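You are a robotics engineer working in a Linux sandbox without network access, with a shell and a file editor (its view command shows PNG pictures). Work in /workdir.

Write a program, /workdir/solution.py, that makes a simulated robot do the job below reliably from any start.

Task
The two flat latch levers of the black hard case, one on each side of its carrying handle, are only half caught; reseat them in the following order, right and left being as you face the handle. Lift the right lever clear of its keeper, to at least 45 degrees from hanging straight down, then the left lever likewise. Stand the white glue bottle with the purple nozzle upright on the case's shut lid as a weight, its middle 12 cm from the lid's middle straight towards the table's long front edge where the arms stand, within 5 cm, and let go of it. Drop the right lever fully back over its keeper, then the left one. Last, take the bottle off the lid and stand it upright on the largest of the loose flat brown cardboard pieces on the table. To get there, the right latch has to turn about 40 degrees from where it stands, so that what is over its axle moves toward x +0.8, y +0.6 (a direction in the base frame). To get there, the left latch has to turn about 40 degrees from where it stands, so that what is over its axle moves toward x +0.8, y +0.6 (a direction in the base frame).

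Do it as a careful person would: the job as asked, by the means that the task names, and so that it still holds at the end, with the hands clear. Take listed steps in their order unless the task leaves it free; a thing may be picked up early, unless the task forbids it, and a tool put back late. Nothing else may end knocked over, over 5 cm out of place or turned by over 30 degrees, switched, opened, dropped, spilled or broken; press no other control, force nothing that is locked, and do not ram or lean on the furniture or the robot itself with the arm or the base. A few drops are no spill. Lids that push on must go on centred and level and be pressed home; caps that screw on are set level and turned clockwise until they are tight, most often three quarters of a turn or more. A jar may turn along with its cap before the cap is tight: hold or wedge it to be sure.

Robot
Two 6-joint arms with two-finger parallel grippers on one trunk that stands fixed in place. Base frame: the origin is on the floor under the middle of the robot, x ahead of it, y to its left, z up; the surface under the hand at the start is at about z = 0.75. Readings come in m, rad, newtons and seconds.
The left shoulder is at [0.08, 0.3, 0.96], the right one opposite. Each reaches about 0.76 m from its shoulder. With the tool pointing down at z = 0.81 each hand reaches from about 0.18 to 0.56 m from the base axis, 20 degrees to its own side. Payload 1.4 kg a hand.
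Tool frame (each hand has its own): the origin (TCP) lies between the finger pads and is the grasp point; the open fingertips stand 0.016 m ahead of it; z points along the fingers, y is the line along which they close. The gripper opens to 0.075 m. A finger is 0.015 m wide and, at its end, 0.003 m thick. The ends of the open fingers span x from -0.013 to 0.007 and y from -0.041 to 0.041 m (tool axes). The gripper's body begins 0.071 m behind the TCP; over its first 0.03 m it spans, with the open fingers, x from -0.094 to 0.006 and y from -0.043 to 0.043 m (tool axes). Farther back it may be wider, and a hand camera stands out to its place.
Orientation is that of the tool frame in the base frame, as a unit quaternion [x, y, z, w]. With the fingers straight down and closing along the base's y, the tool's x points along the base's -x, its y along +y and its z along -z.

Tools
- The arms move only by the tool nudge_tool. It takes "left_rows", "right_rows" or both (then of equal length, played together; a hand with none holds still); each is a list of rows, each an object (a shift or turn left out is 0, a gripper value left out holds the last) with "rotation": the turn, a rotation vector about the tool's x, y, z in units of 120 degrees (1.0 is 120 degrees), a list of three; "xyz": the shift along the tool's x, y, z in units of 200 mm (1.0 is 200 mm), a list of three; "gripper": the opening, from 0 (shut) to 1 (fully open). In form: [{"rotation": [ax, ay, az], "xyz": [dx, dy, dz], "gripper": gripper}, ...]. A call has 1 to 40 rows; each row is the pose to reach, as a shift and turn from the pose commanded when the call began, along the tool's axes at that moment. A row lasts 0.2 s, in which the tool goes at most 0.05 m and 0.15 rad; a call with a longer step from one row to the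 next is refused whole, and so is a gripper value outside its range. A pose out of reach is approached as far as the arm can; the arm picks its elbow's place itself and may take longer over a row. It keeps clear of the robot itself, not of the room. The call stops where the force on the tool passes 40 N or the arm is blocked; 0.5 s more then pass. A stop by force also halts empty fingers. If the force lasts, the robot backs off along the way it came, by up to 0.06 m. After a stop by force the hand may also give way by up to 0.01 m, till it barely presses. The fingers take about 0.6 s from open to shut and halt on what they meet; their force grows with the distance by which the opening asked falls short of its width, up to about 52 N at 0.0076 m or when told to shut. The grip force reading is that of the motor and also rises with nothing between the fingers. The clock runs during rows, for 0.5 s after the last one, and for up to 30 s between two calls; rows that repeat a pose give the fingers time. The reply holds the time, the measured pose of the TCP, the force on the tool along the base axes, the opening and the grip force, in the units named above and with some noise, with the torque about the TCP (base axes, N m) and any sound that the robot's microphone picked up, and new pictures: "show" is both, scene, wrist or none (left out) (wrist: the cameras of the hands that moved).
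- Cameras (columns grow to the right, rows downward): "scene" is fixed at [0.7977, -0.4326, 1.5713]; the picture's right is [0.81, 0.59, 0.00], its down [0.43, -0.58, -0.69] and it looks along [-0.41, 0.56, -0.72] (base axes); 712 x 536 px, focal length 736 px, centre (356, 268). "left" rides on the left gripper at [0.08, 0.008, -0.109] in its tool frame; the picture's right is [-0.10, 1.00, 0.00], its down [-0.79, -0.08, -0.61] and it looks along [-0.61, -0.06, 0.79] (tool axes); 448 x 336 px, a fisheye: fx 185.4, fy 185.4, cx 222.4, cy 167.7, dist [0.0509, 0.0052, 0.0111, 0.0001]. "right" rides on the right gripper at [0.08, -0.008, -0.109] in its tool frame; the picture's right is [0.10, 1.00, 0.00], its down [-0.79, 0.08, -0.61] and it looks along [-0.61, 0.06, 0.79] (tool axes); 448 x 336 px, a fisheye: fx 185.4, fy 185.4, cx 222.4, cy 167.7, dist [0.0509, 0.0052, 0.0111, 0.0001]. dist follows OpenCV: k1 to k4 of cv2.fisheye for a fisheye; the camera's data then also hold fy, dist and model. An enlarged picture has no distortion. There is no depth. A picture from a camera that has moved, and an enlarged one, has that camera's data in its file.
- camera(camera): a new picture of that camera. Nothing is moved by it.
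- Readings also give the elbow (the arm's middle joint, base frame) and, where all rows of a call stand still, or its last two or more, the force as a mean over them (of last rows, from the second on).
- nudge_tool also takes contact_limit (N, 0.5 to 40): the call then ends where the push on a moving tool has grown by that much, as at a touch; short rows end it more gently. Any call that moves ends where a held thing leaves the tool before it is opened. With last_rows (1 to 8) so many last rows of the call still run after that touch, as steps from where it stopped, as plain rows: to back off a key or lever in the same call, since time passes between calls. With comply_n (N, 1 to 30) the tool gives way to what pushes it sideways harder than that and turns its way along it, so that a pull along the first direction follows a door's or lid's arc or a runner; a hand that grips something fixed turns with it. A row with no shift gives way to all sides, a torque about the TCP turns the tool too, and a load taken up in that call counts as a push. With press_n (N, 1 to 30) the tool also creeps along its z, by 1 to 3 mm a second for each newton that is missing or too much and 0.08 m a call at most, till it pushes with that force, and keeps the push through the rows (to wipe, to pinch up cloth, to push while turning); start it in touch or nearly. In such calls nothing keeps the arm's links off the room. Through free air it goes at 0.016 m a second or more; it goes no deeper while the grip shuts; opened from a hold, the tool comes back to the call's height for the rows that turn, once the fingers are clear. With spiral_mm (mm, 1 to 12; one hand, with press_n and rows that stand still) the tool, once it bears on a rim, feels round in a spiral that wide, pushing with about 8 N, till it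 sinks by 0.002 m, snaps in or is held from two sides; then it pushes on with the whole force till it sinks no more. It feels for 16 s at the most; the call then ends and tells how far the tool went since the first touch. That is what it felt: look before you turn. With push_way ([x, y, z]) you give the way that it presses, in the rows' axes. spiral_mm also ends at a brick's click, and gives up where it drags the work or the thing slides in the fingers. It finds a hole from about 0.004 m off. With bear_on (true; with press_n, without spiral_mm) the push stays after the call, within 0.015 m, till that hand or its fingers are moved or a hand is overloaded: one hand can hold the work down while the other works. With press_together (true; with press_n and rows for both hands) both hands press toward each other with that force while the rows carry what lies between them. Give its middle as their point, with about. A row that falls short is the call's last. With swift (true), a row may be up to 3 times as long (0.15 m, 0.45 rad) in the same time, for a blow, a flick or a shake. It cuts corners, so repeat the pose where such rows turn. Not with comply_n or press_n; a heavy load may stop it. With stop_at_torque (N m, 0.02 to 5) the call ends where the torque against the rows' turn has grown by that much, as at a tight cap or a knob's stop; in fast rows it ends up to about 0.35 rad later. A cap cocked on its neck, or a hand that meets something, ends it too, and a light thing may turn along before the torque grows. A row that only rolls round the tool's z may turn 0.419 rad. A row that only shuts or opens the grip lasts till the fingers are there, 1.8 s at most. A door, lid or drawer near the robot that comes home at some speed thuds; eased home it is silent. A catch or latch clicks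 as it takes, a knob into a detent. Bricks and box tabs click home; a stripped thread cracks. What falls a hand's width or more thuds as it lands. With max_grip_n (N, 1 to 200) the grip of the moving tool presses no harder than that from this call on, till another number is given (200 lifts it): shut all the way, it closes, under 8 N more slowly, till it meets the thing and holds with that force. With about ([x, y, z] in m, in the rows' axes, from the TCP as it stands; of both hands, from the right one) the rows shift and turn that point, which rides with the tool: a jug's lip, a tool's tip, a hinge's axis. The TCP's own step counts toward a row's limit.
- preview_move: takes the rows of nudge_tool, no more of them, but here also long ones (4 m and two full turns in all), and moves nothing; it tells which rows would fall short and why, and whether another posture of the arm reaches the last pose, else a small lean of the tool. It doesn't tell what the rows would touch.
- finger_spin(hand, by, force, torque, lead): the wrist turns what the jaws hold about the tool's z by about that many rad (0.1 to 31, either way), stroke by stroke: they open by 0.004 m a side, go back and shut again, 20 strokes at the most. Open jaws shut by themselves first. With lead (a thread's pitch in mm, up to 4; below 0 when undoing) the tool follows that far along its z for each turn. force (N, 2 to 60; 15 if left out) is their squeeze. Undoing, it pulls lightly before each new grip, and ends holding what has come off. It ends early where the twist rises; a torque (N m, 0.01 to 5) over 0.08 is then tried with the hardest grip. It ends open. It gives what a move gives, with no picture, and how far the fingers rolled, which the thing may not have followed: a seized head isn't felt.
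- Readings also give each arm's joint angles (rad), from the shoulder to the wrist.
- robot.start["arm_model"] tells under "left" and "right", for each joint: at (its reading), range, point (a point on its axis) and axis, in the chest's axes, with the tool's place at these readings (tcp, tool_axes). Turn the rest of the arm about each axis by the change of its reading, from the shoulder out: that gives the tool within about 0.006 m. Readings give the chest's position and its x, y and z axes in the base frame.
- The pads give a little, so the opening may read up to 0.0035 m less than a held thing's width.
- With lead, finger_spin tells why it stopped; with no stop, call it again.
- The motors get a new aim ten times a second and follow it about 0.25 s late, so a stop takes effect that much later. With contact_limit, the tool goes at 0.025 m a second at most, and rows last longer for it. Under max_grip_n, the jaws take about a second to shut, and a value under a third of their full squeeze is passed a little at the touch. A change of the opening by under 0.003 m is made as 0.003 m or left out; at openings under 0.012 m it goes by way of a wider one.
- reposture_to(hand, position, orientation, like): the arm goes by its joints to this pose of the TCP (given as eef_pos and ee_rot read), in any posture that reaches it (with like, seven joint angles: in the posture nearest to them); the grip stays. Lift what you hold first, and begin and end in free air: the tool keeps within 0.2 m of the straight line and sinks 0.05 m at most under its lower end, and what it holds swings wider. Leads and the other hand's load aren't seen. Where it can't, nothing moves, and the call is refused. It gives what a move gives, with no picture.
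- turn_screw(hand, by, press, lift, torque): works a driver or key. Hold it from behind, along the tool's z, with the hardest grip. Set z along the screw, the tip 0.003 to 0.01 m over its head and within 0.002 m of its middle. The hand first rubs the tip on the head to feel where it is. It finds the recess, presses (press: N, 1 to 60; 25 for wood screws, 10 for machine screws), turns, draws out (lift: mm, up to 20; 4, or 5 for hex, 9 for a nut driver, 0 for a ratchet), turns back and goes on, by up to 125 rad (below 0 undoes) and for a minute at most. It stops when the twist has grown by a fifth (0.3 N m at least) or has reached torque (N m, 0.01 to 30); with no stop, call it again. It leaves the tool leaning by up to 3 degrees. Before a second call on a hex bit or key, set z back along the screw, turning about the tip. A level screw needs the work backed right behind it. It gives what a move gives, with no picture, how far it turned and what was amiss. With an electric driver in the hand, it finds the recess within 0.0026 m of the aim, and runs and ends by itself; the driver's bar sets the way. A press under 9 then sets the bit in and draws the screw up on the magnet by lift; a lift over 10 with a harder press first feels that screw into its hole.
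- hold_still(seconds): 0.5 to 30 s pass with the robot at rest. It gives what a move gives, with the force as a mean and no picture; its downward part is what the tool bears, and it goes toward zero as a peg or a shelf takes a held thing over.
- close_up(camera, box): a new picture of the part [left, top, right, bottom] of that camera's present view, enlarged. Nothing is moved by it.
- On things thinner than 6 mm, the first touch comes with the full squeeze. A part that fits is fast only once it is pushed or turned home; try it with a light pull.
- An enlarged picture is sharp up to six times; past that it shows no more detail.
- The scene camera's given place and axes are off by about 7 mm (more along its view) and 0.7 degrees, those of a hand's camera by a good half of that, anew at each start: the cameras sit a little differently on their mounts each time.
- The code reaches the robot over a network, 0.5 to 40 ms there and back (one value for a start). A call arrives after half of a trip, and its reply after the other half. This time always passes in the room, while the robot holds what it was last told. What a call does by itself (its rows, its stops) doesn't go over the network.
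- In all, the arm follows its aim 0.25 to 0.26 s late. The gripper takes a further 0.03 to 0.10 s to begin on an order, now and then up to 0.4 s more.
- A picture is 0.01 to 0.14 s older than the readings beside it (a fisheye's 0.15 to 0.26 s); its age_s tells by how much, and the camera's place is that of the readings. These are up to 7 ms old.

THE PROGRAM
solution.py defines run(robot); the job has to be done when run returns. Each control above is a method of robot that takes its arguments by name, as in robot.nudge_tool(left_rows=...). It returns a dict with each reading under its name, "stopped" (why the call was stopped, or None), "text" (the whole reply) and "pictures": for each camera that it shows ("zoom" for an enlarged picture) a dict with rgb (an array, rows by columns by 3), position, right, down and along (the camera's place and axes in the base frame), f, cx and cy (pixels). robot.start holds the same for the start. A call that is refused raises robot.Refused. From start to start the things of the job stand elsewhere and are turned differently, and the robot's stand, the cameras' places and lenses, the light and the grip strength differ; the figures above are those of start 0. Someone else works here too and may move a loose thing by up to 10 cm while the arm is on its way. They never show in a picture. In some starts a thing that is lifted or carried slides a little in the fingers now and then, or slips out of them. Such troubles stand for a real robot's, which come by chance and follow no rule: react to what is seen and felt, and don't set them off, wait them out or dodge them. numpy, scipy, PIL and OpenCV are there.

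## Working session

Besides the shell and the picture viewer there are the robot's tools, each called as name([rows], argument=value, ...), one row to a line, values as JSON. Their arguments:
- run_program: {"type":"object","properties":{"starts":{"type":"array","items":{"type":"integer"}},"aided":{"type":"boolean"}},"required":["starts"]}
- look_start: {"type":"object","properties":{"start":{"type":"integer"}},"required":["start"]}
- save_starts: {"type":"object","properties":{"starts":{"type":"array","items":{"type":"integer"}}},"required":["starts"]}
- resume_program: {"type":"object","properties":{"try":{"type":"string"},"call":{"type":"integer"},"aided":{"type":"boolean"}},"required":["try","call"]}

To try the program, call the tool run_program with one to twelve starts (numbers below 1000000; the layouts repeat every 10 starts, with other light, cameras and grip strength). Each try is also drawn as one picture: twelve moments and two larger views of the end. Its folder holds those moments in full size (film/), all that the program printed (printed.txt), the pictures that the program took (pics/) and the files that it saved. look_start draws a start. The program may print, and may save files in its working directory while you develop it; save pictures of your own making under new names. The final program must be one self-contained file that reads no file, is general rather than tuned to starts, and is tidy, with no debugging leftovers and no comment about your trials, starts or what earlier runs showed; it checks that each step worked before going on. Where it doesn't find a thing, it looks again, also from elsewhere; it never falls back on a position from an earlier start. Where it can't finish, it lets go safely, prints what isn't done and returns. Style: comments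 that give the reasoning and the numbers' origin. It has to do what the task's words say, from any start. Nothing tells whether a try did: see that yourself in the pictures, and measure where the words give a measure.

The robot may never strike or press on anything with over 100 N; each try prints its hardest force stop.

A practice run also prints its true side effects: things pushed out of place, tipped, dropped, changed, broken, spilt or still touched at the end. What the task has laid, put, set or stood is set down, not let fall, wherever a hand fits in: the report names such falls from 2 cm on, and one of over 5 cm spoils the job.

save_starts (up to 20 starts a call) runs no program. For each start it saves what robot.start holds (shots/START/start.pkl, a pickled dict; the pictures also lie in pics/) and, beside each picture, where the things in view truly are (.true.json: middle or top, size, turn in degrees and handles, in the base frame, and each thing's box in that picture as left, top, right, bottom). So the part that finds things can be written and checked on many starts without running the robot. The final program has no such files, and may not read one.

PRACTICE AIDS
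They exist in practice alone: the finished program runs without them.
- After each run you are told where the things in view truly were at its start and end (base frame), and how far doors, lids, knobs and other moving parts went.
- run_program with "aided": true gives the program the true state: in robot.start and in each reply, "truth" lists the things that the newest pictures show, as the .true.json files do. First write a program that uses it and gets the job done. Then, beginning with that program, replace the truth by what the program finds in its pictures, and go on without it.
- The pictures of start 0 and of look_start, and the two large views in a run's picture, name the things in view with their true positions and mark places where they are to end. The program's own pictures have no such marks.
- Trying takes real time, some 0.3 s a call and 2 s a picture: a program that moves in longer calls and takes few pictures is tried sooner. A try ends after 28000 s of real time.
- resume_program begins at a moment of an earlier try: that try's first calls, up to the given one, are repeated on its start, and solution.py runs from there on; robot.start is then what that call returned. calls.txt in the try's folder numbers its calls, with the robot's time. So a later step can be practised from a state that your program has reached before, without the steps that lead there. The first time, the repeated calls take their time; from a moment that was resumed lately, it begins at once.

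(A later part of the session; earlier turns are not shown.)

```bash
cd /workdir; cat src/b_pictures.py
```

```text
# ---------------------------------------------------------------- pictures

class View:
    """A picture with its camera; `hidden` marks the pixels that the robot itself covers."""

    def __init__(self, picture):
        self.rgb = picture["rgb"]
        self.h, self.w = self.rgb.shape[:2]
        axes = np.column_stack([picture["right"], picture["down"], picture["along"]])
        self.pose = Pose(picture["position"], squared_up(axes))
        self.f, self.centre = picture["f"], np.array([picture["cx"], picture["cy"]])
        self.dist = picture.get("dist")
        self.hidden = np.zeros((self.h, self.w), bool)

    def _stretch(self, angle):
        return np.polyval(np.r_[np.asarray(self.dist)[::-1], 1], angle * angle)

    def project(self, points):
        q = self.pose.local(points)
        if self.dist is None:
            return self.centre + self.f * q[..., :2] / np.maximum(q[..., 2:], 1e-3)
        r = np.linalg.norm(q[..., :2], axis=-1, keepdims=True) + 1e-9
        angle = np.arctan2(r, q[..., 2:])
        return self.centre + self.f * q[..., :2] / r * angle * self._stretch(angle)

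    def rays(self, pixels):
        d = (np.asarray(pixels, float) - self.centre) / self.f
        r = np.linalg.norm(d, axis=-1, keepdims=True) + 1e-9
        angle = np.arctan(r)
        if self.dist is not None:
            for _ in range(8):
                angle = r / self._stretch(angle)
        return np.concatenate([d / r * np.sin(angle), np.cos(angle)], -1) @ self.pose.R.T

    def on_level(self, pixels, z):
        """Where the rays of these pixels come down to the height z."""
        d = self.rays(pixels)
        return self.pose.p + d * (z - self.pose.p[2]) / np.minimum(d[..., 2:], -1e-3)

    def pixels_per_metre(self, point):
        return self.f / norm(point - self.pose.p)

    def cover(self, points, shrink=1):
        """Mask of the convex outline of these points."""
        mask = np.zeros((self.h // shrink, self.w // shrink), np.uint8)
        px = np.clip((self.project(points) + 0.5) / shrink - 0.5, -3000, 3000)
        cv2.fillConvexPoly(mask, cv2.convexHull((px * 16).astype(np.int32)), 1, cv2.LINE_8, 4)
        return mask

    def box(self, point, radius):
        """The square of the picture that holds a ball round `point`, kept inside the picture."""
        half = min(radius * self.pixels_per_metre(point), self.h / 2)
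        x, y = np.clip(self.project(point), half, [self.w - half, self.h - half])
        return [int(x - half), int(y - half), int(x + half), int(y + half)]

    def part(self, box, zoom):
        """A part of this picture, resampled by `zoom`."""
        left, top, right, bottom = box
        way = cv2.INTER_AREA if zoom < 1 else cv2.INTER_CUBIC
        part = View.__new__(View)
        part.rgb = cv2.resize(self.rgb[top:bottom, left:right], None, fx=zoom, fy=zoom,
                              interpolation=way)
        part.h, part.w = part.rgb.shape[:2]
        part.hidden = cv2.resize(self.hidden[top:bottom, left:right].astype(np.uint8),
                                 (part.w, part.h)) > 0
        part.pose, part.dist, part.f = self.pose, self.dist, self.f * zoom
        part.centre = (self.centre - [left, top] + 0.5) * zoom - 0.5
        return part

    def halved(self):
        return self.part([0, 0, self.w, self.h], 0.5)

    def colours(self):
        return blur(self.rgb.astype(np.float32), 1)


def blur(image, sigma):
    return cv2.GaussianBlur(image, (0, 0), sigma)


def grown(mask, pixels):
    return cv2.dilate(mask.astype(np.uint8), np.ones((2 * pixels + 1,) * 2, np.uint8)) > 0


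def sample(image, pixels, outside=0.0):
    """Values of a one-channel image at an array of pixel positions."""
    pixels = np.asarray(pixels, np.float32)
    values = cv2.remap(image, pixels.reshape(-1, pixels.shape[-2], 2), None, cv2.INTER_LINEAR,
                       borderMode=cv2.BORDER_CONSTANT, borderValue=outside)
    return values.reshape(pixels.shape[:-1])


def warmth(rgb):
    """Red over blue, whatever the brightness: table above 0.5, cardboard 0.3, grey things 0."""
    return (rgb[..., 0] - rgb[..., 2]) / (rgb[..., 0] + rgb[..., 2] + 12)


def purpleness(rgb):
    """Both red and blue over green: about 0.1 on the bottle's cap, below 0 on the rest."""
    return (np.minimum(rgb[..., 0], rgb[..., 2]) - rgb[..., 1]) / (rgb.sum(-1) + 40)


class Edges:
    """Edge strength (0 to 1) in twelve directions, blurred to three levels from coarse to fine.

    Strength saturates a little above the picture's grain, so that the faint black-on-black
    edges of the case count about as much as its outline does.
    """
    DIRECTIONS = 12
    BLURS = (6, 2.5, 1)
    UNSEEN = 0.12  # about what a line scores by chance

    def __init__(self, image, hidden, faint):
        self.h, self.w = image.shape[:2]
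        smooth = blur(image, 0.8)
        gx, gy = cv2.Sobel(smooth, cv2.CV_32F, 1, 0) / 8, cv2.Sobel(smooth, cv2.CV_32F, 0, 1) / 8
        y, x = np.mgrid[-5:6, -5:6]
        maps = []
        for angle in np.arange(self.DIRECTIONS) * np.pi / self.DIRECTIONS:
            c, s = np.cos(angle), np.sin(angle)
            streak = np.exp(-(x * c + y * s) ** 2 / 0.4 - (y * c - x * s) ** 2 / 14)
            streak = (streak / streak.sum()).astype(np.float32)
            across = np.abs(cv2.filter2D(gx * c + gy * s, -1, streak))
            along = np.abs(cv2.filter2D(gy * c - gx * s, -1, streak))
            maps.append(np.maximum(np.atleast_3d(across - along).max(2), 0))
        maps = np.array(maps, np.float32)
        maps /= maps + np.float32(max(3 * np.median(maps.max(0)), faint))
        maps[:, hidden] = self.UNSEEN
        self.levels = [np.vstack([blur(m, sigma) for m in maps]) for sigma in self.BLURS]

    def along(self, pixels, tangents, level):
        """Strength at these pixels of edges that run along `tangents`."""
        normal = np.arctan2(tangents[..., 1], tangents[..., 0]) / np.pi + 0.5
        sheet = np.round(normal * self.DIRECTIONS) % self.DIRECTIONS
        values = sample(self.levels[level], pixels + np.stack([0 * sheet, sheet * self.h], -1))
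        inside = ((pixels >= 0) & (pixels <= [self.w - 1, self.h - 1])).all(-1)
        return np.where(inside, values, self.UNSEEN)


def evolve(score, spread, rounds, size, first, seed=0):
    """Differential evolution round zero: the best offset and its score.

    score(offsets, level) rates many offsets at once; `rounds` gives the number of
    generations for each level, coarse ones first.
    """
    rng = np.random.default_rng(seed)
    spread = np.asarray(spread, float)
    X = rng.normal(size=(first, len(spread))) * spread
    X[0] = 0
    for level, count in enumerate(rounds):
        S = score(X, level)
        keep = np.argsort(-S)[:size]
        X, S = X[keep], S[keep]
        for _ in range(count):
            a, b = rng.integers(size, size=(2, size))
            good = np.argsort(-S)[rng.integers(size // 5, size=size)]
            Y = (X + rng.uniform(0, 0.9, (size, 1)) * (X[good] - X)
                 + rng.uniform(0.2, 0.7, (size, 1)) * (X[a] - X[b])
                 + rng.normal(size=X.shape) * spread * 0.01)
            T = score(Y, level)
            better = T > S
            X[better], S[better] = Y[better], T[better]
    return X[S.argmax()], S.max()


def displaced(offsets, points, about):
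    """The points under each offset: a shift, then a rotation vector about the point `about`."""
    R = Rotation.from_rotvec(offsets[:, 3:]).as_matrix()
    return (points - about) @ R.transpose(0, 2, 1) + (about + offsets[:, :3])[:, None]


def displacement(offset, about):
    R = turn(offset[3:])
    return Pose(about + offset[:3] - R @ about, R)


def dotted(lines, step):
    """Points about `step` apart on lines given in millimetres: places, directions, line numbers."""
    places, directions, numbers = [], [], []
    for number, (a, b) in enumerate(np.array(lines, float) * MM):
        n = max(1, round(norm(b - a) / step))
        places += [a + (b - a) * (k + 0.5) / n for k in range(n)]
        directions += [unit(b - a)] * n
        numbers += [number] * n
    return np.array(places), np.array(directions), np.array(numbers)
```

```bash
cd /workdir; cat src/c_things.py
```

```text
# ---------------------------------------------------------------- the case
# Its frame has the origin on the table midway under the levers' axles, x into the case, y to the
# left as one faces the handle and z up. All of its sizes were measured in calibrated pictures.

AXLE_HEIGHT = 0.130
LEVER_Y = {"right": -0.1163, "left": 0.1163}
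LEVER_WIDTH = 0.0274
HALF_CAUGHT = 20  # angle at which a lever rests on its keeper
LID_MIDDLE = np.array([0.1716, 0, 0])
LID_TOP = TABLE + 0.163


def rounded_slab(z, front, back, half_width, radius):
    t = np.radians([0, 30, 60, 90])
    dx, dy = radius * (1 - np.cos(t)), radius * (1 - np.sin(t))
    return np.vstack([np.c_[x, side * (half_width - dy), np.full(4, z)]
                      for x in (front + dx, back - dx) for side in (1, -1)])


# The case's hull in millimetres: foot, rim, the lid's shoulder and its top.
CASE_HULL = MM * np.vstack([
    rounded_slab(0, 6, 337, 167, 22), rounded_slab(108, -5, 346, 182, 30),
    rounded_slab(150, 7, 336, 177, 22), rounded_slab(164, 15, 328, 169, 18)])
# Boxes to keep clear of, as lowest and highest corner: the case and the room that each lever sweeps.
CASE_BOXES = [((-0.012, -0.184, 0), (0.346, 0.184, 0.164))] + [
    ((-0.05, y - 0.014, 0.08), (0, y + 0.014, 0.14)) for y in LEVER_Y.values()]


def level_line(x, z, y0, y1):
    return (x, y0, z), (x, y1, z)


def upright_line(x, y, z0, z1):
    return (x, y, z0), (x, y, z1)


def mirrored(lines):
    return lines + [tuple((x, -y, z) for x, y, z in line) for line in lines]


# Edges of the left half of the case's front, in millimetres.
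FRONT_OUTLINE = [level_line(12, 0, 0, 150), level_line(12, 158, 0, 150)]
FRONT_DETAIL = [
    # the lid's rim
    level_line(4, 117, 0, 98), level_line(4, 108, 0, 98),
    level_line(4, 117, 135, 155), level_line(4, 108, 135, 155),
    # the flanges under it
    level_line(-10, 96.5, 42, 90), level_line(-10, 104, 42, 90),
    level_line(-7, 97, 142, 158), level_line(-7, 104, 142, 158),
    level_line(4, 97, 0, 28), level_line(4, 104, 0, 28),
    # the ribs on both sides of the lever
    upright_line(-7.3, 92, 62, 102), upright_line(-7.3, 95.3, 62, 102),
    upright_line(-7.3, 137.7, 62, 102), upright_line(-7.3, 141, 62, 96),
    upright_line(7.5, 91.5, 4, 42), upright_line(7.5, 97, 4, 42),
    upright_line(7.5, 136.5, 4, 42), upright_line(7.5, 142, 4, 42),
    # the hanging handle
    upright_line(-11, 70, 51, 80), upright_line(-11, 36, 46, 80),
    ((-11, 70, 49), (-12, 51, 16)), ((-12, 36, 43), (-12, 31, 33)), ((-12, 51, 16), (-12, 31, 15)),
    level_line(-5, 33, 0, 28), level_line(-5, 14, 0, 28), level_line(-11, 62, 46, 60),
    upright_line(-11, 45, 63, 78), upright_line(-11, 61, 63, 78), upright_line(-12, 30, 16, 32)]


def on_lever(angle, along, out):
    """A point of a lever at y = 0, `along` it from the axle and `out` toward its outer face."""
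    s, c = np.sin(np.radians(angle)), np.cos(np.radians(angle))
    return np.array([-along * s - out * c, 0, AXLE_HEIGHT - along * c + out * s])


def find_case(view, handle_side):
    """The case as the hull that covers most black and least else, or None.

    Its outline is nearly square, so it tells the heading only up to quarter turns; the one
    nearest to the heading `handle_side` is taken.
    """
    rgb = view.colours()
    warm, bright = warmth(rgb), rgb.max(2)
    if not (warm > 0.5).any():
        return None
    # Shadows on the table are dark too, but they stay orange.
    black = np.minimum(np.clip((0.42 - warm) / 0.12, -1, 1),
                       np.clip((0.6 - bright / np.median(bright[warm > 0.5])) / 0.12, -1, 1))
    # What seems nearer than 0.3 m at the lid's height is the robot's own dark stand.
    grid = np.dstack(np.meshgrid(np.arange(view.w), np.arange(view.h)))
    black[view.on_level(grid, LID_TOP)[..., 0] < 0.3] = -0.5
    black[view.hidden] = 0
    shrinks = (8, 2)
    maps = [cv2.resize(black, (view.w // k, view.h // k), interpolation=cv2.INTER_AREA)
            for k in shrinks]

    def pose(x):
        return Pose(np.r_[x[:2], TABLE] - yawed(x[2]) @ LID_MIDDLE, yawed(x[2]))

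    def fit(start, spread, rounds, first):
        def score(X, level):
            covers = (view.cover(pose(x).at(CASE_HULL), shrinks[level]) for x in start + X)
            return np.array([cv2.mean(maps[level], c)[0] * cv2.countNonZero(c) for c in covers])
        return start + evolve(score, spread, rounds, 40, first)[0]

    x = fit(np.array([0.75, 0, handle_side]), (0.15, 0.25, 35), (30,), 1000)
    x[2] = handle_side + (x[2] - handle_side + 45) % 90 - 45
    case = pose(fit(x, (0.015, 0.015, 2.5), (5, 20), 100))
    inside = view.cover(case.at(CASE_HULL)) > 0
    border = grown(inside, 12) & ~inside & ~view.hidden
    seen = inside & ~view.hidden
    if seen.sum() < 0.6 * inside.sum() or not seen.any() or not border.any():
        return None
    return case if (black[seen] > 0).mean() > 0.9 and (black[border] < 0).mean() > 0.6 else None


class CaseFront:
    """A hand camera's picture of the case's front."""

    def __init__(self, view):
        self.view = view
        grey = np.log(view.rgb.astype(np.float32).mean(2) + 10)
        self.edges = Edges(grey, view.hidden, 0.012)
        self.shade = np.where(view.hidden, np.float32("nan"), blur(grey, 2))

    def fit(self, guess, y, reach, twist, seed=0):
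        """The case's pose, sought within about `reach` and `twist` (rad) of the guess.

        Also gives the mean strength of the front's edges there: about 0.7 when the fit is
        right, under 0.45 when it is wrong.
        """
        view = self.view
        # The round corners (radius 20 mm) show an outline that depends on the camera's place.
        eye = guess.local(view.pose.p)[:2] / MM
        corners = []
        for side in (1, -1):
            dx, dy = unit(np.array([32, side * 158]) - eye)
            x, across = 32 - 20 * side * dy, side * 158 + 20 * side * dx
            corners += [upright_line(x, across, 12, 90), upright_line(x, across, 122, 148)]
        points, ways, _ = dotted(mirrored(FRONT_OUTLINE + FRONT_DETAIL) + corners, 0.007)
        tangents = view.project(guess.at(points + ways * MM)) - view.project(guess.at(points))
        rim, _, line = dotted(mirrored(FRONT_OUTLINE) + corners, 0.014)
        outward = np.array([-UP, UP] * 2 + [[0, 1, 0]] * 2 + [[0, -1, 0]] * 2)[line]
        about = np.array([0, y, 0.09])
        spread = np.repeat([reach, twist], 3)

        def score(X, level):
            def pixels(p):
                return view.project(guess.at(displaced(X, p, about)))
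            # Darker inside the outline than outside: this draws the coarse search to the case.
            gap = outward * (0.007, 0.004, 0.003)[level]
            step = (sample(self.shade, pixels(rim + gap), np.nan)
                    - sample(self.shade, pixels(rim - gap), np.nan))
            darker = np.nan_to_num(np.clip(step, -0.3, 0.6), nan=0.3).mean(1)
            return (self.edges.along(pixels(points), tangents, level).mean(1)
                    + (0.4, 0.25, 0.1)[level] * darker - 0.0015 * ((X / spread) ** 2).sum(1))

        best, _ = evolve(score, spread, (20, 25, 35), 120, 4000, seed)
        case = guess @ displacement(best, about)
        px = view.project(case.at(points))
        seen = sample((~view.hidden).astype(np.float32), px) > 0.5
        return case, self.edges.along(px, tangents, 2)[seen].mean() if seen.mean() > 0.3 else 0

    def lever_angle(self, case, y):
        """The angle at which the outline of the lever's outer face fits best."""
        def rating(angle, middle):
            # The face is 7.4 mm out from the axle and reaches from -3.3 to 46.9 mm along.
            (a, b), (c, d) = [[(on_lever(angle, along, 0.0074) + [0, middle + half, 0]) / MM
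                               for along in (-0.0033, 0.0469)]
                              for half in (LEVER_WIDTH / 2, -LEVER_WIDTH / 2)]
            points, ways, line = dotted([(a, b), (c, d), (b, d)], 0.002)
            px = self.view.project(case.at(points))
            tangents = self.view.project(case.at(points + ways * 0.002)) - px
            # Summed by length in the picture, so that a part of the outline doesn't pass for all.
            gain = (self.edges.along(px, tangents, 2) - 0.35) * np.linalg.norm(tangents, axis=1)
            return gain @ np.where(line == 2, 1.5, 1)

        return max(range(0, 71, 2),
                   key=lambda angle: max(rating(angle, y + dy * MM) for dy in (-1, 0, 1)))


# ---------------------------------------------------------------- the bottle
# Its frame has the origin in the middle of its foot, x along its wide side and z up the nozzle.

def oval(z, a, b, squareness=2.0):
    t = np.arange(24) * np.pi / 12
    x, y = (np.sign(c) * np.abs(c) ** (2 / squareness) for c in (np.cos(t), np.sin(t)))
    return np.c_[a * x, b * y, np.full(24, z)] * MM


# Body, cap and nozzle as convex parts, in millimetres, fitted to its outline in close-ups.
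BOTTLE_PARTS = [
    np.vstack([oval(0, 28, 16, 2.6), oval(2, 31, 19, 2.6), oval(6, 32.5, 20.5, 2.6),
               oval(99, 32.5, 20.5, 2.6), oval(107, 29, 17.5, 2.4), oval(128, 14, 14)]),
    np.vstack([oval(135, 14.3, 14.3), oval(149, 14.3, 14.3)]),
    np.vstack([oval(149, 7.3, 7.3), oval(175, 3.6, 3.6)])]
CAP = np.array([0, 0, 0.148])  # the middle of what is purple
NECK, NOZZLE = 0.132, 0.16  # heights of their middles
BOTTLE_THICKNESS = 0.042
BOTTLE_WEIGHT = 2.8  # N, from the force that the hand bears with it
# Balls (x, y, z, radius) that fill the bottle, for keeping clear.
BOTTLE_BALLS = np.array([(x, 0, z, 0.022) for x in (-0.012, 0.012) for z in (0.02, 0.045, 0.07, 0.095)]
                        + [(0, 0, 0.12, 0.02), (0, 0, 0.142, 0.016), (0, 0, 0.168, 0.008)])


def upright(bottle):
    return bottle.R[2, 2] > np.cos(np.radians(15))


def purple_spots(view):
    """Pixels of the purple patches whose size suits the cap (about 7 cm2), likeliest first."""
    mask = (purpleness(view.colours()) > 0.04).astype(np.uint8)
    _, _, stats, middles = cv2.connectedComponentsWithStats(mask)
    spots = []
    for count, px in zip(stats[1:, cv2.CC_STAT_AREA], middles[1:]):
        area = count / view.pixels_per_metre(view.on_level(px, TABLE + CAP[2])) ** 2
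        if 1.2e-4 < area < 3e-3:
            spots.append((abs(np.log(area / 7e-4)), px))
    return [px for _, px in sorted(spots, key=lambda spot: spot[0])[:4]]


class BottleView:
    """A picture in which the bottle's outline is sought."""

    def __init__(self, view):
        self.view = view
        log = np.log(view.rgb.astype(np.float32) + 12)
        # In shade the white body is as bright as the table, and only its hue differs.
        channels = np.dstack([log.mean(2), 0.7 * (log[..., 0] - log[..., 2])])
        self.edges = Edges(channels, view.hidden, 0.03)
        purple = np.clip(purpleness(view.colours()) / 0.05, 0, 1)
        self.purple = [blur(purple, sigma) for sigma in Edges.BLURS]
        # Blue against red is some 0.3 higher on the body than on table, sheet, lid or label.
        self.white = [blur(log[..., 2] - log[..., 0] / 2, sigma) / 0.3 for sigma in Edges.BLURS]

    def outline(self, bottle):
        """Points of the bottle on its outline, their tangents in the picture, and which are purple."""
        shown = [self.view.project(bottle.at(part)).astype(np.float32) for part in BOTTLE_PARTS]
        hulls = [cv2.convexHull(px, returnPoints=False)[:, 0] for px in shown]
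        rows = []
        for k, (part, hull) in enumerate(zip(BOTTLE_PARTS, hulls)):
            loop = part[np.r_[hull, hull[0]]]
            run = np.r_[0, np.cumsum(np.linalg.norm(np.diff(loop, axis=0), axis=1))]
            marks = np.arange(0, run[-1], 0.003 if k else 0.006)
            points, further = (np.column_stack([np.interp(marks + ahead, run, c) for c in loop.T])
                               for ahead in (0, 0.001))
            px = self.view.project(bottle.at(points))
            tangents = self.view.project(bottle.at(further)) - px
            tangents /= np.linalg.norm(tangents, axis=1, keepdims=True) + 1e-9
            free = [all(cv2.pointPolygonTest(shown[j][hulls[j]], (float(x), float(y)), False) < 0
                        for j in (1, 2) if j != k) for x, y in px]
            rows.append(np.c_[points, tangents, np.full(len(marks), k)][free])
        rows = np.vstack(rows)
        return rows[:, :3], rows[:, 3:5], rows[:, 5] > 0

    def fit(self, guess, shift, lean, tip, thorough=True):
        """The score (about 1 when right) and pose of the bottle near a guess.

        It is sought within about `shift`, leaning sideways by about `lean` and toward or away
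        from the camera by about `tip` (rad).
        """
        points, tangents, purple = self.outline(guess)
        foot = points[:, 2] < 0.007
        if not (purple.any() and foot.any()):
            return 0, guess
        outward = np.c_[tangents[:, 1], -tangents[:, 0]]
        # The foot's short curve tells the distance, so it weighs three times as much.
        weights = np.where(foot, 3.0, 1.0) * ~purple
        weights = 0.6 * weights / weights.sum() + 0.2 * purple / purple.sum()
        points, about = guess.at(points), guess.at(CAP)
        facing = yawed(bearing(about - self.view.pose.p))
        # Offsets are counted in spreads; these rows turn them into a shift and a rotation vector.
        scale = np.zeros((6, 6))
        scale[:3, :3], scale[3:, 3:] = shift * np.eye(3), (facing * [lean, tip, 0.06]).T

        def score(X, level):
            px = self.view.project(displaced(X @ scale, points, about))
            gap = outward * (1.2 * Edges.BLURS[level] + 1)

            def contrast(images, part):
                inside, outside = (sample(images[level], px[:, part] + side * gap[part], np.nan)
                                   for side in (-1, 1))
                return np.nan_to_num(np.clip(inside - outside, -1, 1)).mean(1)

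            # The label's edges are as strong as the foot's, but there the white lies outside.
            return (self.edges.along(px, tangents, level) @ weights - 0.002 * (X * X).sum(1)
                    + 0.35 * contrast(self.purple, purple) + 0.15 * contrast(self.white, foot))

        search = ((15, 15, 20), 80, 2000) if thorough else ((4, 4, 6), 20, 60)
        best, quality = evolve(score, np.ones(6), *search)
        return quality, displacement(best @ scale, about) @ guess

    def best_of(self, guesses, lean=0.006):
        """The best fit among guesses that already have the cap in its place in the picture."""
        return max((self.fit(guess, 0.003, lean, 0, False) for guess in guesses),
                   key=lambda fit: fit[0])

    def near(self, guess, reach):
        """The fit from a hand's camera, which looks at the bottle almost level.

        From there the cap's bearing is found at once, the distance has to be tried step by step,
        and a lean toward the camera does not show.
        """
        _, first = self.fit(guess, reach, 0.05, 0)
        ray = unit(first.at(CAP) - self.view.pose.p)
        _, best = self.best_of([first.moved(ray * d) for d in np.arange(-8, 9) * 0.005], 0.03)
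        return self.fit(best, 0.003, 0.015, 0)


def standing_under(cap):
    return [Pose(cap - CAP, yawed(yaw)) for yaw in range(0, 180, 15)]


def lying_behind(cap):
    flat = np.array([[0, 0, 1], [1, 0, 0], [0, 1, 0]], float)
    return [Pose(cap - yawed(yaw) @ flat @ CAP, yawed(yaw) @ flat) for yaw in range(0, 360, 10)]


# ---------------------------------------------------------------- the cardboard

# Half the sides of the largest piece. The other loose pieces are under half as long, so they
# cannot fill this outline.
SHEET = np.array([0.153, 0.111]) / 2
SHEET_TOP = TABLE + 0.003


def find_sheet(view):
    """The sheet as a rectangle of pale brown with the table's deeper orange all round, or None."""
    rgb = view.colours()
    warm, red = warmth(rgb), rgb[..., 0]
    if not (warm > 0.5).any():
        return None
    # Glare on the table is as pale as cardboard, but overexposed.
    lit = (red > 0.35 * np.median(red[warm > 0.5])) & (red < 250)
    brown = np.minimum(np.clip((warm - 0.12) / 0.06, 0, 1), np.clip((0.52 - warm) / 0.08, 0, 1))
    brown = np.where(view.hidden, np.nan, brown * lit).astype(np.float32)
    warm = np.where(view.hidden | (warm < 0.12), np.nan, warm).astype(np.float32)
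    t = np.linspace(-0.85, 0.85, 7)
    inner = np.array([(x, y) for x in t for y in t[::2]]) * SHEET
    rim = np.array([(x, s) for s in (-1, 1) for x in t] + [(s, y) for s in (-1, 1) for y in t]) * SHEET
    outward = np.repeat([(0, -1), (0, 1), (-1, 0), (1, 0)], len(t), 0)
    middle = np.array([0.42, 0, SHEET_TOP])  # of the part of the table that the arms reach

    def values(image, X, points):
        c, s = np.cos(X[:, 2:]), np.sin(X[:, 2:])
        x, y = points.T
        places = np.stack([X[:, :1] + c * x - s * y, X[:, 1:2] + s * x + c * y, 0 * c * x], -1)
        return sample(image, view.project(middle + places), np.nan)

    def score(X, level):
        gap = outward * (0.016, 0.005)[level]
        step = np.clip((values(warm, X, rim + gap) - values(warm, X, rim - gap)) / 0.15, -1, 1)
        return (0.6 * np.nan_to_num(step, nan=0.2).mean(1)
                + 0.4 * np.nan_to_num(values(brown, X, inner), nan=0.4).mean(1))

    # A sheet in full view scores 1, one that is half hidden 0.65, bare table under 0.4.
    x, quality = evolve(score, (0.14, 0.28, 1.5), (25, 25), 120, 12000)
    return Pose(middle + [x[0], x[1], 0], turn(UP * x[2])) if quality > 0.6 else None
```

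```bash
cd /workdir; cat src/d_arm.py
```

```text
# ---------------------------------------------------------------- the arms

OPEN = 0.075
# Boxes of the hand camera's picture: the widest one that enlarges well, which holds the fingers
# and what lies before them.
WIDE = [104, 30, 344, 270]
# A finger's outermost corner in the hand camera's view, in tool axes, and how far that lies
# outside the pad's face.
FINGERTIP = np.array([0.006, 0, 0.0155])
FINGERTIP_OUT = 0.0022
# How far each joint stops short of its aim for friction (rad), and its stiffness (N m / rad),
# from comparing readings with commands. The third entry is no joint.
FRICTION = np.array([3, 11, 0, 8, 6, 8, 5.5]) * 1e-3
STIFFNESS = np.array([80, 80, 80, 15, 15, 15])
# Balls (x, y, z, radius, in tool axes) round the gripper's body, the wrist and the camera on its
# stalk, and round one finger with y counted from its pad.
HAND_BALLS = np.array([
    (-0.02, 0, -0.088, 0.03), (-0.065, 0, -0.088, 0.03), (-0.0435, 0, -0.125, 0.035),
    (-0.0435, 0, -0.165, 0.04), (-0.09, 0, -0.166, 0.045),
    (0.08, 0, -0.109, 0.018), (0.045, 0, -0.135, 0.012), (0.01, 0, -0.16, 0.012)])
FINGER_BALLS = np.array([(0, 0.002, 0.008, 0.01), (-0.015, 0.007, -0.025, 0.018),
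                         (-0.028, 0.011, -0.06, 0.025)])
LINK_RADIUS = 0.042
# The beam that carries both arms, with the margin that the robot itself keeps from it.
BEAM = ((-0.15, -0.45, 0.6), (0.17, 0.45, 0.87))


class Joints:
    """An arm's kinematics, from the robot's own arm model."""
    MOVING = [0, 1, 3, 4, 5, 6]

    def __init__(self, start, side):
        model = start["arm_model"][side]
        chest = Pose(start["chest position"], np.array(start["chest axes"]).T)
        self.zero, self.range = np.array(model["at"]), np.array(model["range"])
        self.points, self.axes = chest.at(model["point"]), np.array(model["axis"]) @ chest.R.T
        self.tool = chest @ Pose(model["tcp"], squared_up(np.array(model["tool_axes"]).T))

    def forward(self, q):
        """The tool's pose, and a point and the direction of each joint's axis."""
        link = Pose(np.zeros(3), np.eye(3))
        points, axes = [], []
        for j in self.MOVING:
            points.append(link.at(self.points[j]))
            axes.append(link.R @ unit(self.axes[j]))
            R = turn(axes[-1] * (q[j] - self.zero[j]))
            link = Pose(points[-1] - R @ points[-1], R) @ link
        return link @ self.tool, np.array(points), np.array(axes)

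    def inverse(self, goal, seed=None):
        """Joint angles for a pose, and by how much they miss it (a radian counts as 0.2 m)."""
        if seed is None:
            seed = self.zero.copy()
            seed[0] = -np.radians(bearing(goal.p - self.points[0]))
            seed[4] = 0.2
        q = np.array(seed, float)
        for _ in range(40):
            tool, points, axes = self.forward(q)
            error = np.r_[goal.p - tool.p, 0.2 * turn_vector(goal.R @ tool.R.T)]
            if norm(error) < 1e-4:
                break
            J = np.vstack([np.cross(axes, tool.p - points).T, 0.2 * axes.T])
            step = J.T @ np.linalg.solve(J @ J.T + 2e-4 * np.eye(6), error)
            q[self.MOVING] += step * min(1, 0.4 / np.abs(step).max())
            q = np.clip(q, *self.range.T)
        return q, norm(error)

    def slack(self, q):
        """How far (rad) the joints are from their stops, and the elbow from being straight."""
        to_stops = np.minimum(q - self.range[:, 0], self.range[:, 1] - q)[self.MOVING]
        return min(to_stops.min(), q[3] - 0.45)


class Arm:
    """One arm. Its poses are meant as the cameras see them: reading plus `shift` and `twist`."""

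    def __init__(self, robot, side):
        self.robot, self.side, self.state = robot, side, robot.start
        self.joints = Joints(robot.start, side)
        self.shift, self.twist = np.zeros(3), np.eye(3)
        self.mount = np.zeros(3)  # how far the camera sits from its given place, in tool axes
        self.aim, self.aim_known = self.reading(), False
        x, y = (int(c) for c in View(robot.start["pictures"][side]).project(self.aim.at(FINGERTIP)))
        self.fingertip_box = [x - 80, y - 60, x + 80, y + 100]
        self.clicked = False
        self.load = None  # the bottle's pose in the tool frame while it is held
        # Raised and swung outward, the arm hides nothing from the scene camera.
        outward = 1 if side == "left" else -1
        self.rest = Pose([0.24, 0.5 * outward, 1.0], tool_axes(52 * outward, 70))

    # -- where it is

    def reading(self):
        quaternion = self.state[self.side + "_ee_rot"]
        return Pose(self.state[self.side + "_eef_pos"], Rotation.from_quat(quaternion).as_matrix())

    def corrected(self, reading):
        return Pose(reading.p + self.shift, reading.R @ self.twist)

    def pose(self):
        return self.corrected(self.reading())

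    def width(self):
        return self.state[self.side + "_width"]

    def angles(self):
        return self.joints.inverse(self.reading(), self.state[self.side + "_joint angles"])[0]

    def solve(self, goal, seed=None):
        return self.joints.inverse(Pose(goal.p - self.shift, goal.R @ self.twist.T), seed)

    def reaches(self, goal, seed=None):
        """Joint angles that reach a pose with 0.1 rad to spare, or None."""
        q, miss = self.solve(goal, seed)
        return q if miss < MM and self.joints.slack(q) > 0.1 else None

    def balls(self, q, width=OPEN):
        """Centres and radii of balls that hold the hand and both links at these angles."""
        tool, points, _ = self.joints.forward(q)
        finger = FINGER_BALLS + [0, width / 2, 0, 0]
        hand = np.vstack([HAND_BALLS, finger, finger * [1, -1, 1, 1]])
        t = np.linspace(0, 1, 6)[:, None]
        links = np.vstack([points[k] + (points[k + 1] - points[k]) * t for k in (1, 2)])
        return (np.vstack([self.corrected(tool).at(hand[:, :3]), links + self.shift]),
                np.r_[hand[:, 3], np.full(len(links), LINK_RADIUS)])

    def room_to_beam(self, q):
        tool = self.joints.forward(q)[0]
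        return room_to_box(tool.at(HAND_BALLS[:, :3]), HAND_BALLS[:, 3], BEAM)

    def raised(self, q, z, inward):
        """Joint angles with the hand lifted to the height z, tipped only as the wrist demands."""
        hand = self.corrected(self.joints.forward(q)[0])
        out = unit((hand.p - self.joints.points[0]) * [1, 1, 0])
        for nearer, tip in product((0, 0.05, 0.1), (0, 0.2, -0.2, 0.4, -0.4, 0.6)):
            goal = Pose(np.r_[hand.p[:2], z] - out * (inward + nearer),
                        turn(np.cross(UP, out) * tip) @ hand.R)
            lifted, miss = self.solve(goal, q)
            if miss < MM and self.joints.slack(lifted) > min(0.05, self.joints.slack(q) - 0.01):
                return lifted
        return q

    def correct(self, known, seen):
        """The hand's camera saw at `seen` what is known to be at `known`."""
        reading, true = self.reading(), known @ seen.inverse() @ self.pose()
        self.shift, self.twist = true.p - reading.p, reading.R.T @ true.R

    # -- moving

    def anchor(self, reading):
        """Go to a pose in free air by an absolute order.

        Rows count from the pose last commanded, which no reading tells; after this it is known.
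        """
        self.state = self.robot.reposture_to(
            hand=self.side, position=reading.p.tolist(),
            orientation=Rotation.from_matrix(reading.R).as_quat().tolist(),
            like=self.state[self.side + "_joint angles"])
        self.aim, self.aim_known = reading, True
        self._check_stop()

    def _check_stop(self):
        # Both a stop and a pose out of reach move the commanded pose to where the hand got.
        if self.state["stopped"] or self.fell_short():
            self.aim, self.aim_known = self.reading(), False
        if self.state["stopped"]:
            raise Setback(self.state["stopped"].split(";")[0])

    def fell_short(self):
        return "out of reach" in self.state["text"]

    def play(self, aims, width=None, **options):
        """Command these poses one after the other, within nudge_tool's limits for rows and calls."""
        poses = [self.aim]
        for aim in aims:
            poses += poses[-1].steps_to(aim, 0.045, 0.14)
        for first in range(1, len(poses), 40):
            batch = poses[first:first + 40]
            rows = [{"xyz": (self.aim.local(pose.p) / 0.2).tolist(),
                     "rotation": (turn_vector(self.aim.R.T @ pose.R) / np.radians(120)).tolist()}
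                    for pose in batch]
            if width is not None:
                rows[0]["gripper"] = min(width / OPEN, 1.0)
            self.state = self.robot.nudge_tool(**{self.side + "_rows": rows}, **options)
            self.aim = batch[-1]
            self.clicked |= any(line.startswith("heard") and "click" in line
                                for line in self.state["text"].splitlines())
            self._check_stop()

    def follow(self, path, push=None, trim=0, **options):
        """Go through these joint angles, pushing with `push` (N; one force, or one for each step).

        The joints are soft, so each is aimed past its goal by what friction and the push take.
        Without a push given, a held bottle's weight is borne.
        """
        if push is None:
            push = UP * BOTTLE_WEIGHT * (self.load is not None)
        last, lead, aims = self.angles(), np.zeros(7), []
        for q, force in zip(path, np.resize(push, (len(path), 3))):
            moving = np.abs(q - last) > 0.002
            lead, last = np.where(moving, np.sign(q - last), lead), np.where(moving, q, last)
            tool, points, axes = self.joints.forward(q)
            aim = q + lead * FRICTION
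            aim[Joints.MOVING] += np.cross(axes, tool.p - points) @ force / STIFFNESS
            aim = np.clip(aim, *self.joints.range.T)
            aims.append(self.joints.forward(aim)[0].moved(trim))
        self.play(aims, **options)

    def path(self, poses):
        """Joint angles for these poses, as far as the arm can follow them."""
        path = [self.angles()]
        for pose in poses:
            q, miss = self.solve(pose, path[-1])
            if miss > 0.005 or np.abs(q - path[-1]).max() > 0.6:
                break
            path.append(q)
        return path[1:] or path

    def line(self, goal, step=0.02, **options):
        self.follow(self.path(self.pose().steps_to(goal, step, 0.08)), **options)

    def settle(self, goal, tries=3, **options):
        """Go straight to a pose, and again until the hand is within 2 mm of it.

        What is left over is added to the aim only by small amounts, as it may be due to a touch.
        """
        trim = np.zeros(3)
        for _ in range(tries):
            self.line(goal, trim=trim, **options)
            left = goal.p - self.pose().p
            if norm(left) < 0.002:
                break
            trim = trim + 0.7 * np.clip(left, -0.004, 0.004)

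    def jaws(self, width, force=30):
        self.play([self.aim], width=width, max_grip_n=force)
        return self.width()

    # -- looking

    def look(self, box=None):
        if box is None:
            view = View(self.robot.camera(camera=self.side)["pictures"][self.side])
        else:
            view = View(self.robot.close_up(camera=self.side, box=box)["pictures"]["zoom"])
        tool = self.pose()
        view.pose = tool @ (self.reading().inverse() @ view.pose).moved(self.mount)
        half = self.width() / 2
        parts = [[(x, y, z) for x in (-0.094, 0.008) for y in (-0.052, 0.052) for z in (-0.069, -0.1)]]
        finger = [(0.006, 0, 0.016), (0.006, 0.003, 0.016), (-0.004, 0, 0.016), (-0.004, 0.003, 0.016),
                  (0.007, 0, -0.07), (0.007, 0.022, -0.07), (-0.06, 0, -0.07), (-0.06, 0.022, -0.07),
                  (0.007, 0.022, -0.052), (-0.055, 0, -0.05)]
        parts += [[(x, side * (half + y), z) for x, y, z in finger] for side in (1, -1)]
        for part in map(np.array, parts):
            # Points between the corners too, as the fisheye bends straight edges.
            points = np.vstack([(part[:, None] * t + part * (1 - t)).reshape(-1, 3) for t in (0.25, 0.5)])
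            view.hidden |= view.cover(tool.at(points)) > 0
        view.hidden = grown(view.hidden, 3)
        return view

    def find_mount(self):
        """Find the camera's true place on the hand from both fingertips, seen against the table."""
        offset = fingertip_offset(self.look(self.fingertip_box), self.pose(), self.width())
        if offset is not None:
            self.mount = self.mount + offset
        return offset is not None


def fingertip_offset(view, tool, width):
    """How far the camera must be moved (tool axes) to see both fingertips where they are, or None."""
    rgb = view.colours()
    half = width / 2 + FINGERTIP_OUT
    size = int(view.f * 0.1)  # 14 mm at the fingertips' distance
    tips = []
    for side in (-1, 1):
        px = view.project(tool.at(FINGERTIP + [0, side * half, 0]))
        left, top = (max(0, int(c) - size) for c in px)
        window = rgb[top:top + 3 * size, left:left + 2 * size]
        # The fingers come in from below, greyer and darker than the table beyond them.
        table = np.log(window[..., 0] + 10) + 2 * warmth(window)
        finger = table < (np.median(table[:size // 2]) + np.percentile(table, 8)) / 2
        count, labels = cv2.connectedComponents(finger.astype(np.uint8))
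        if not labels[-1].any():
            return None
        ys, xs = np.nonzero(labels == np.bincount(labels[-1], minlength=count)[1:].argmax() + 1)
        tips.append([left + xs[ys <= ys.min() + 2].mean(), top + ys.min() - 0.5])
    a, b = view.rays(tips) @ tool.R
    apart = np.array([0, 2 * half, 0])
    to_a, to_b = np.linalg.lstsq(np.column_stack([-a, b]), apart, rcond=None)[0]
    offset = FINGERTIP - (to_a * a + to_b * b) / 2 - tool.local(view.pose.p)
    # A mount is off by about 4 mm, and more along its view; both tips lie on the closing line.
    return offset if norm(offset) < 0.022 and norm(to_b * b - to_a * a - apart) < 0.002 else None
```

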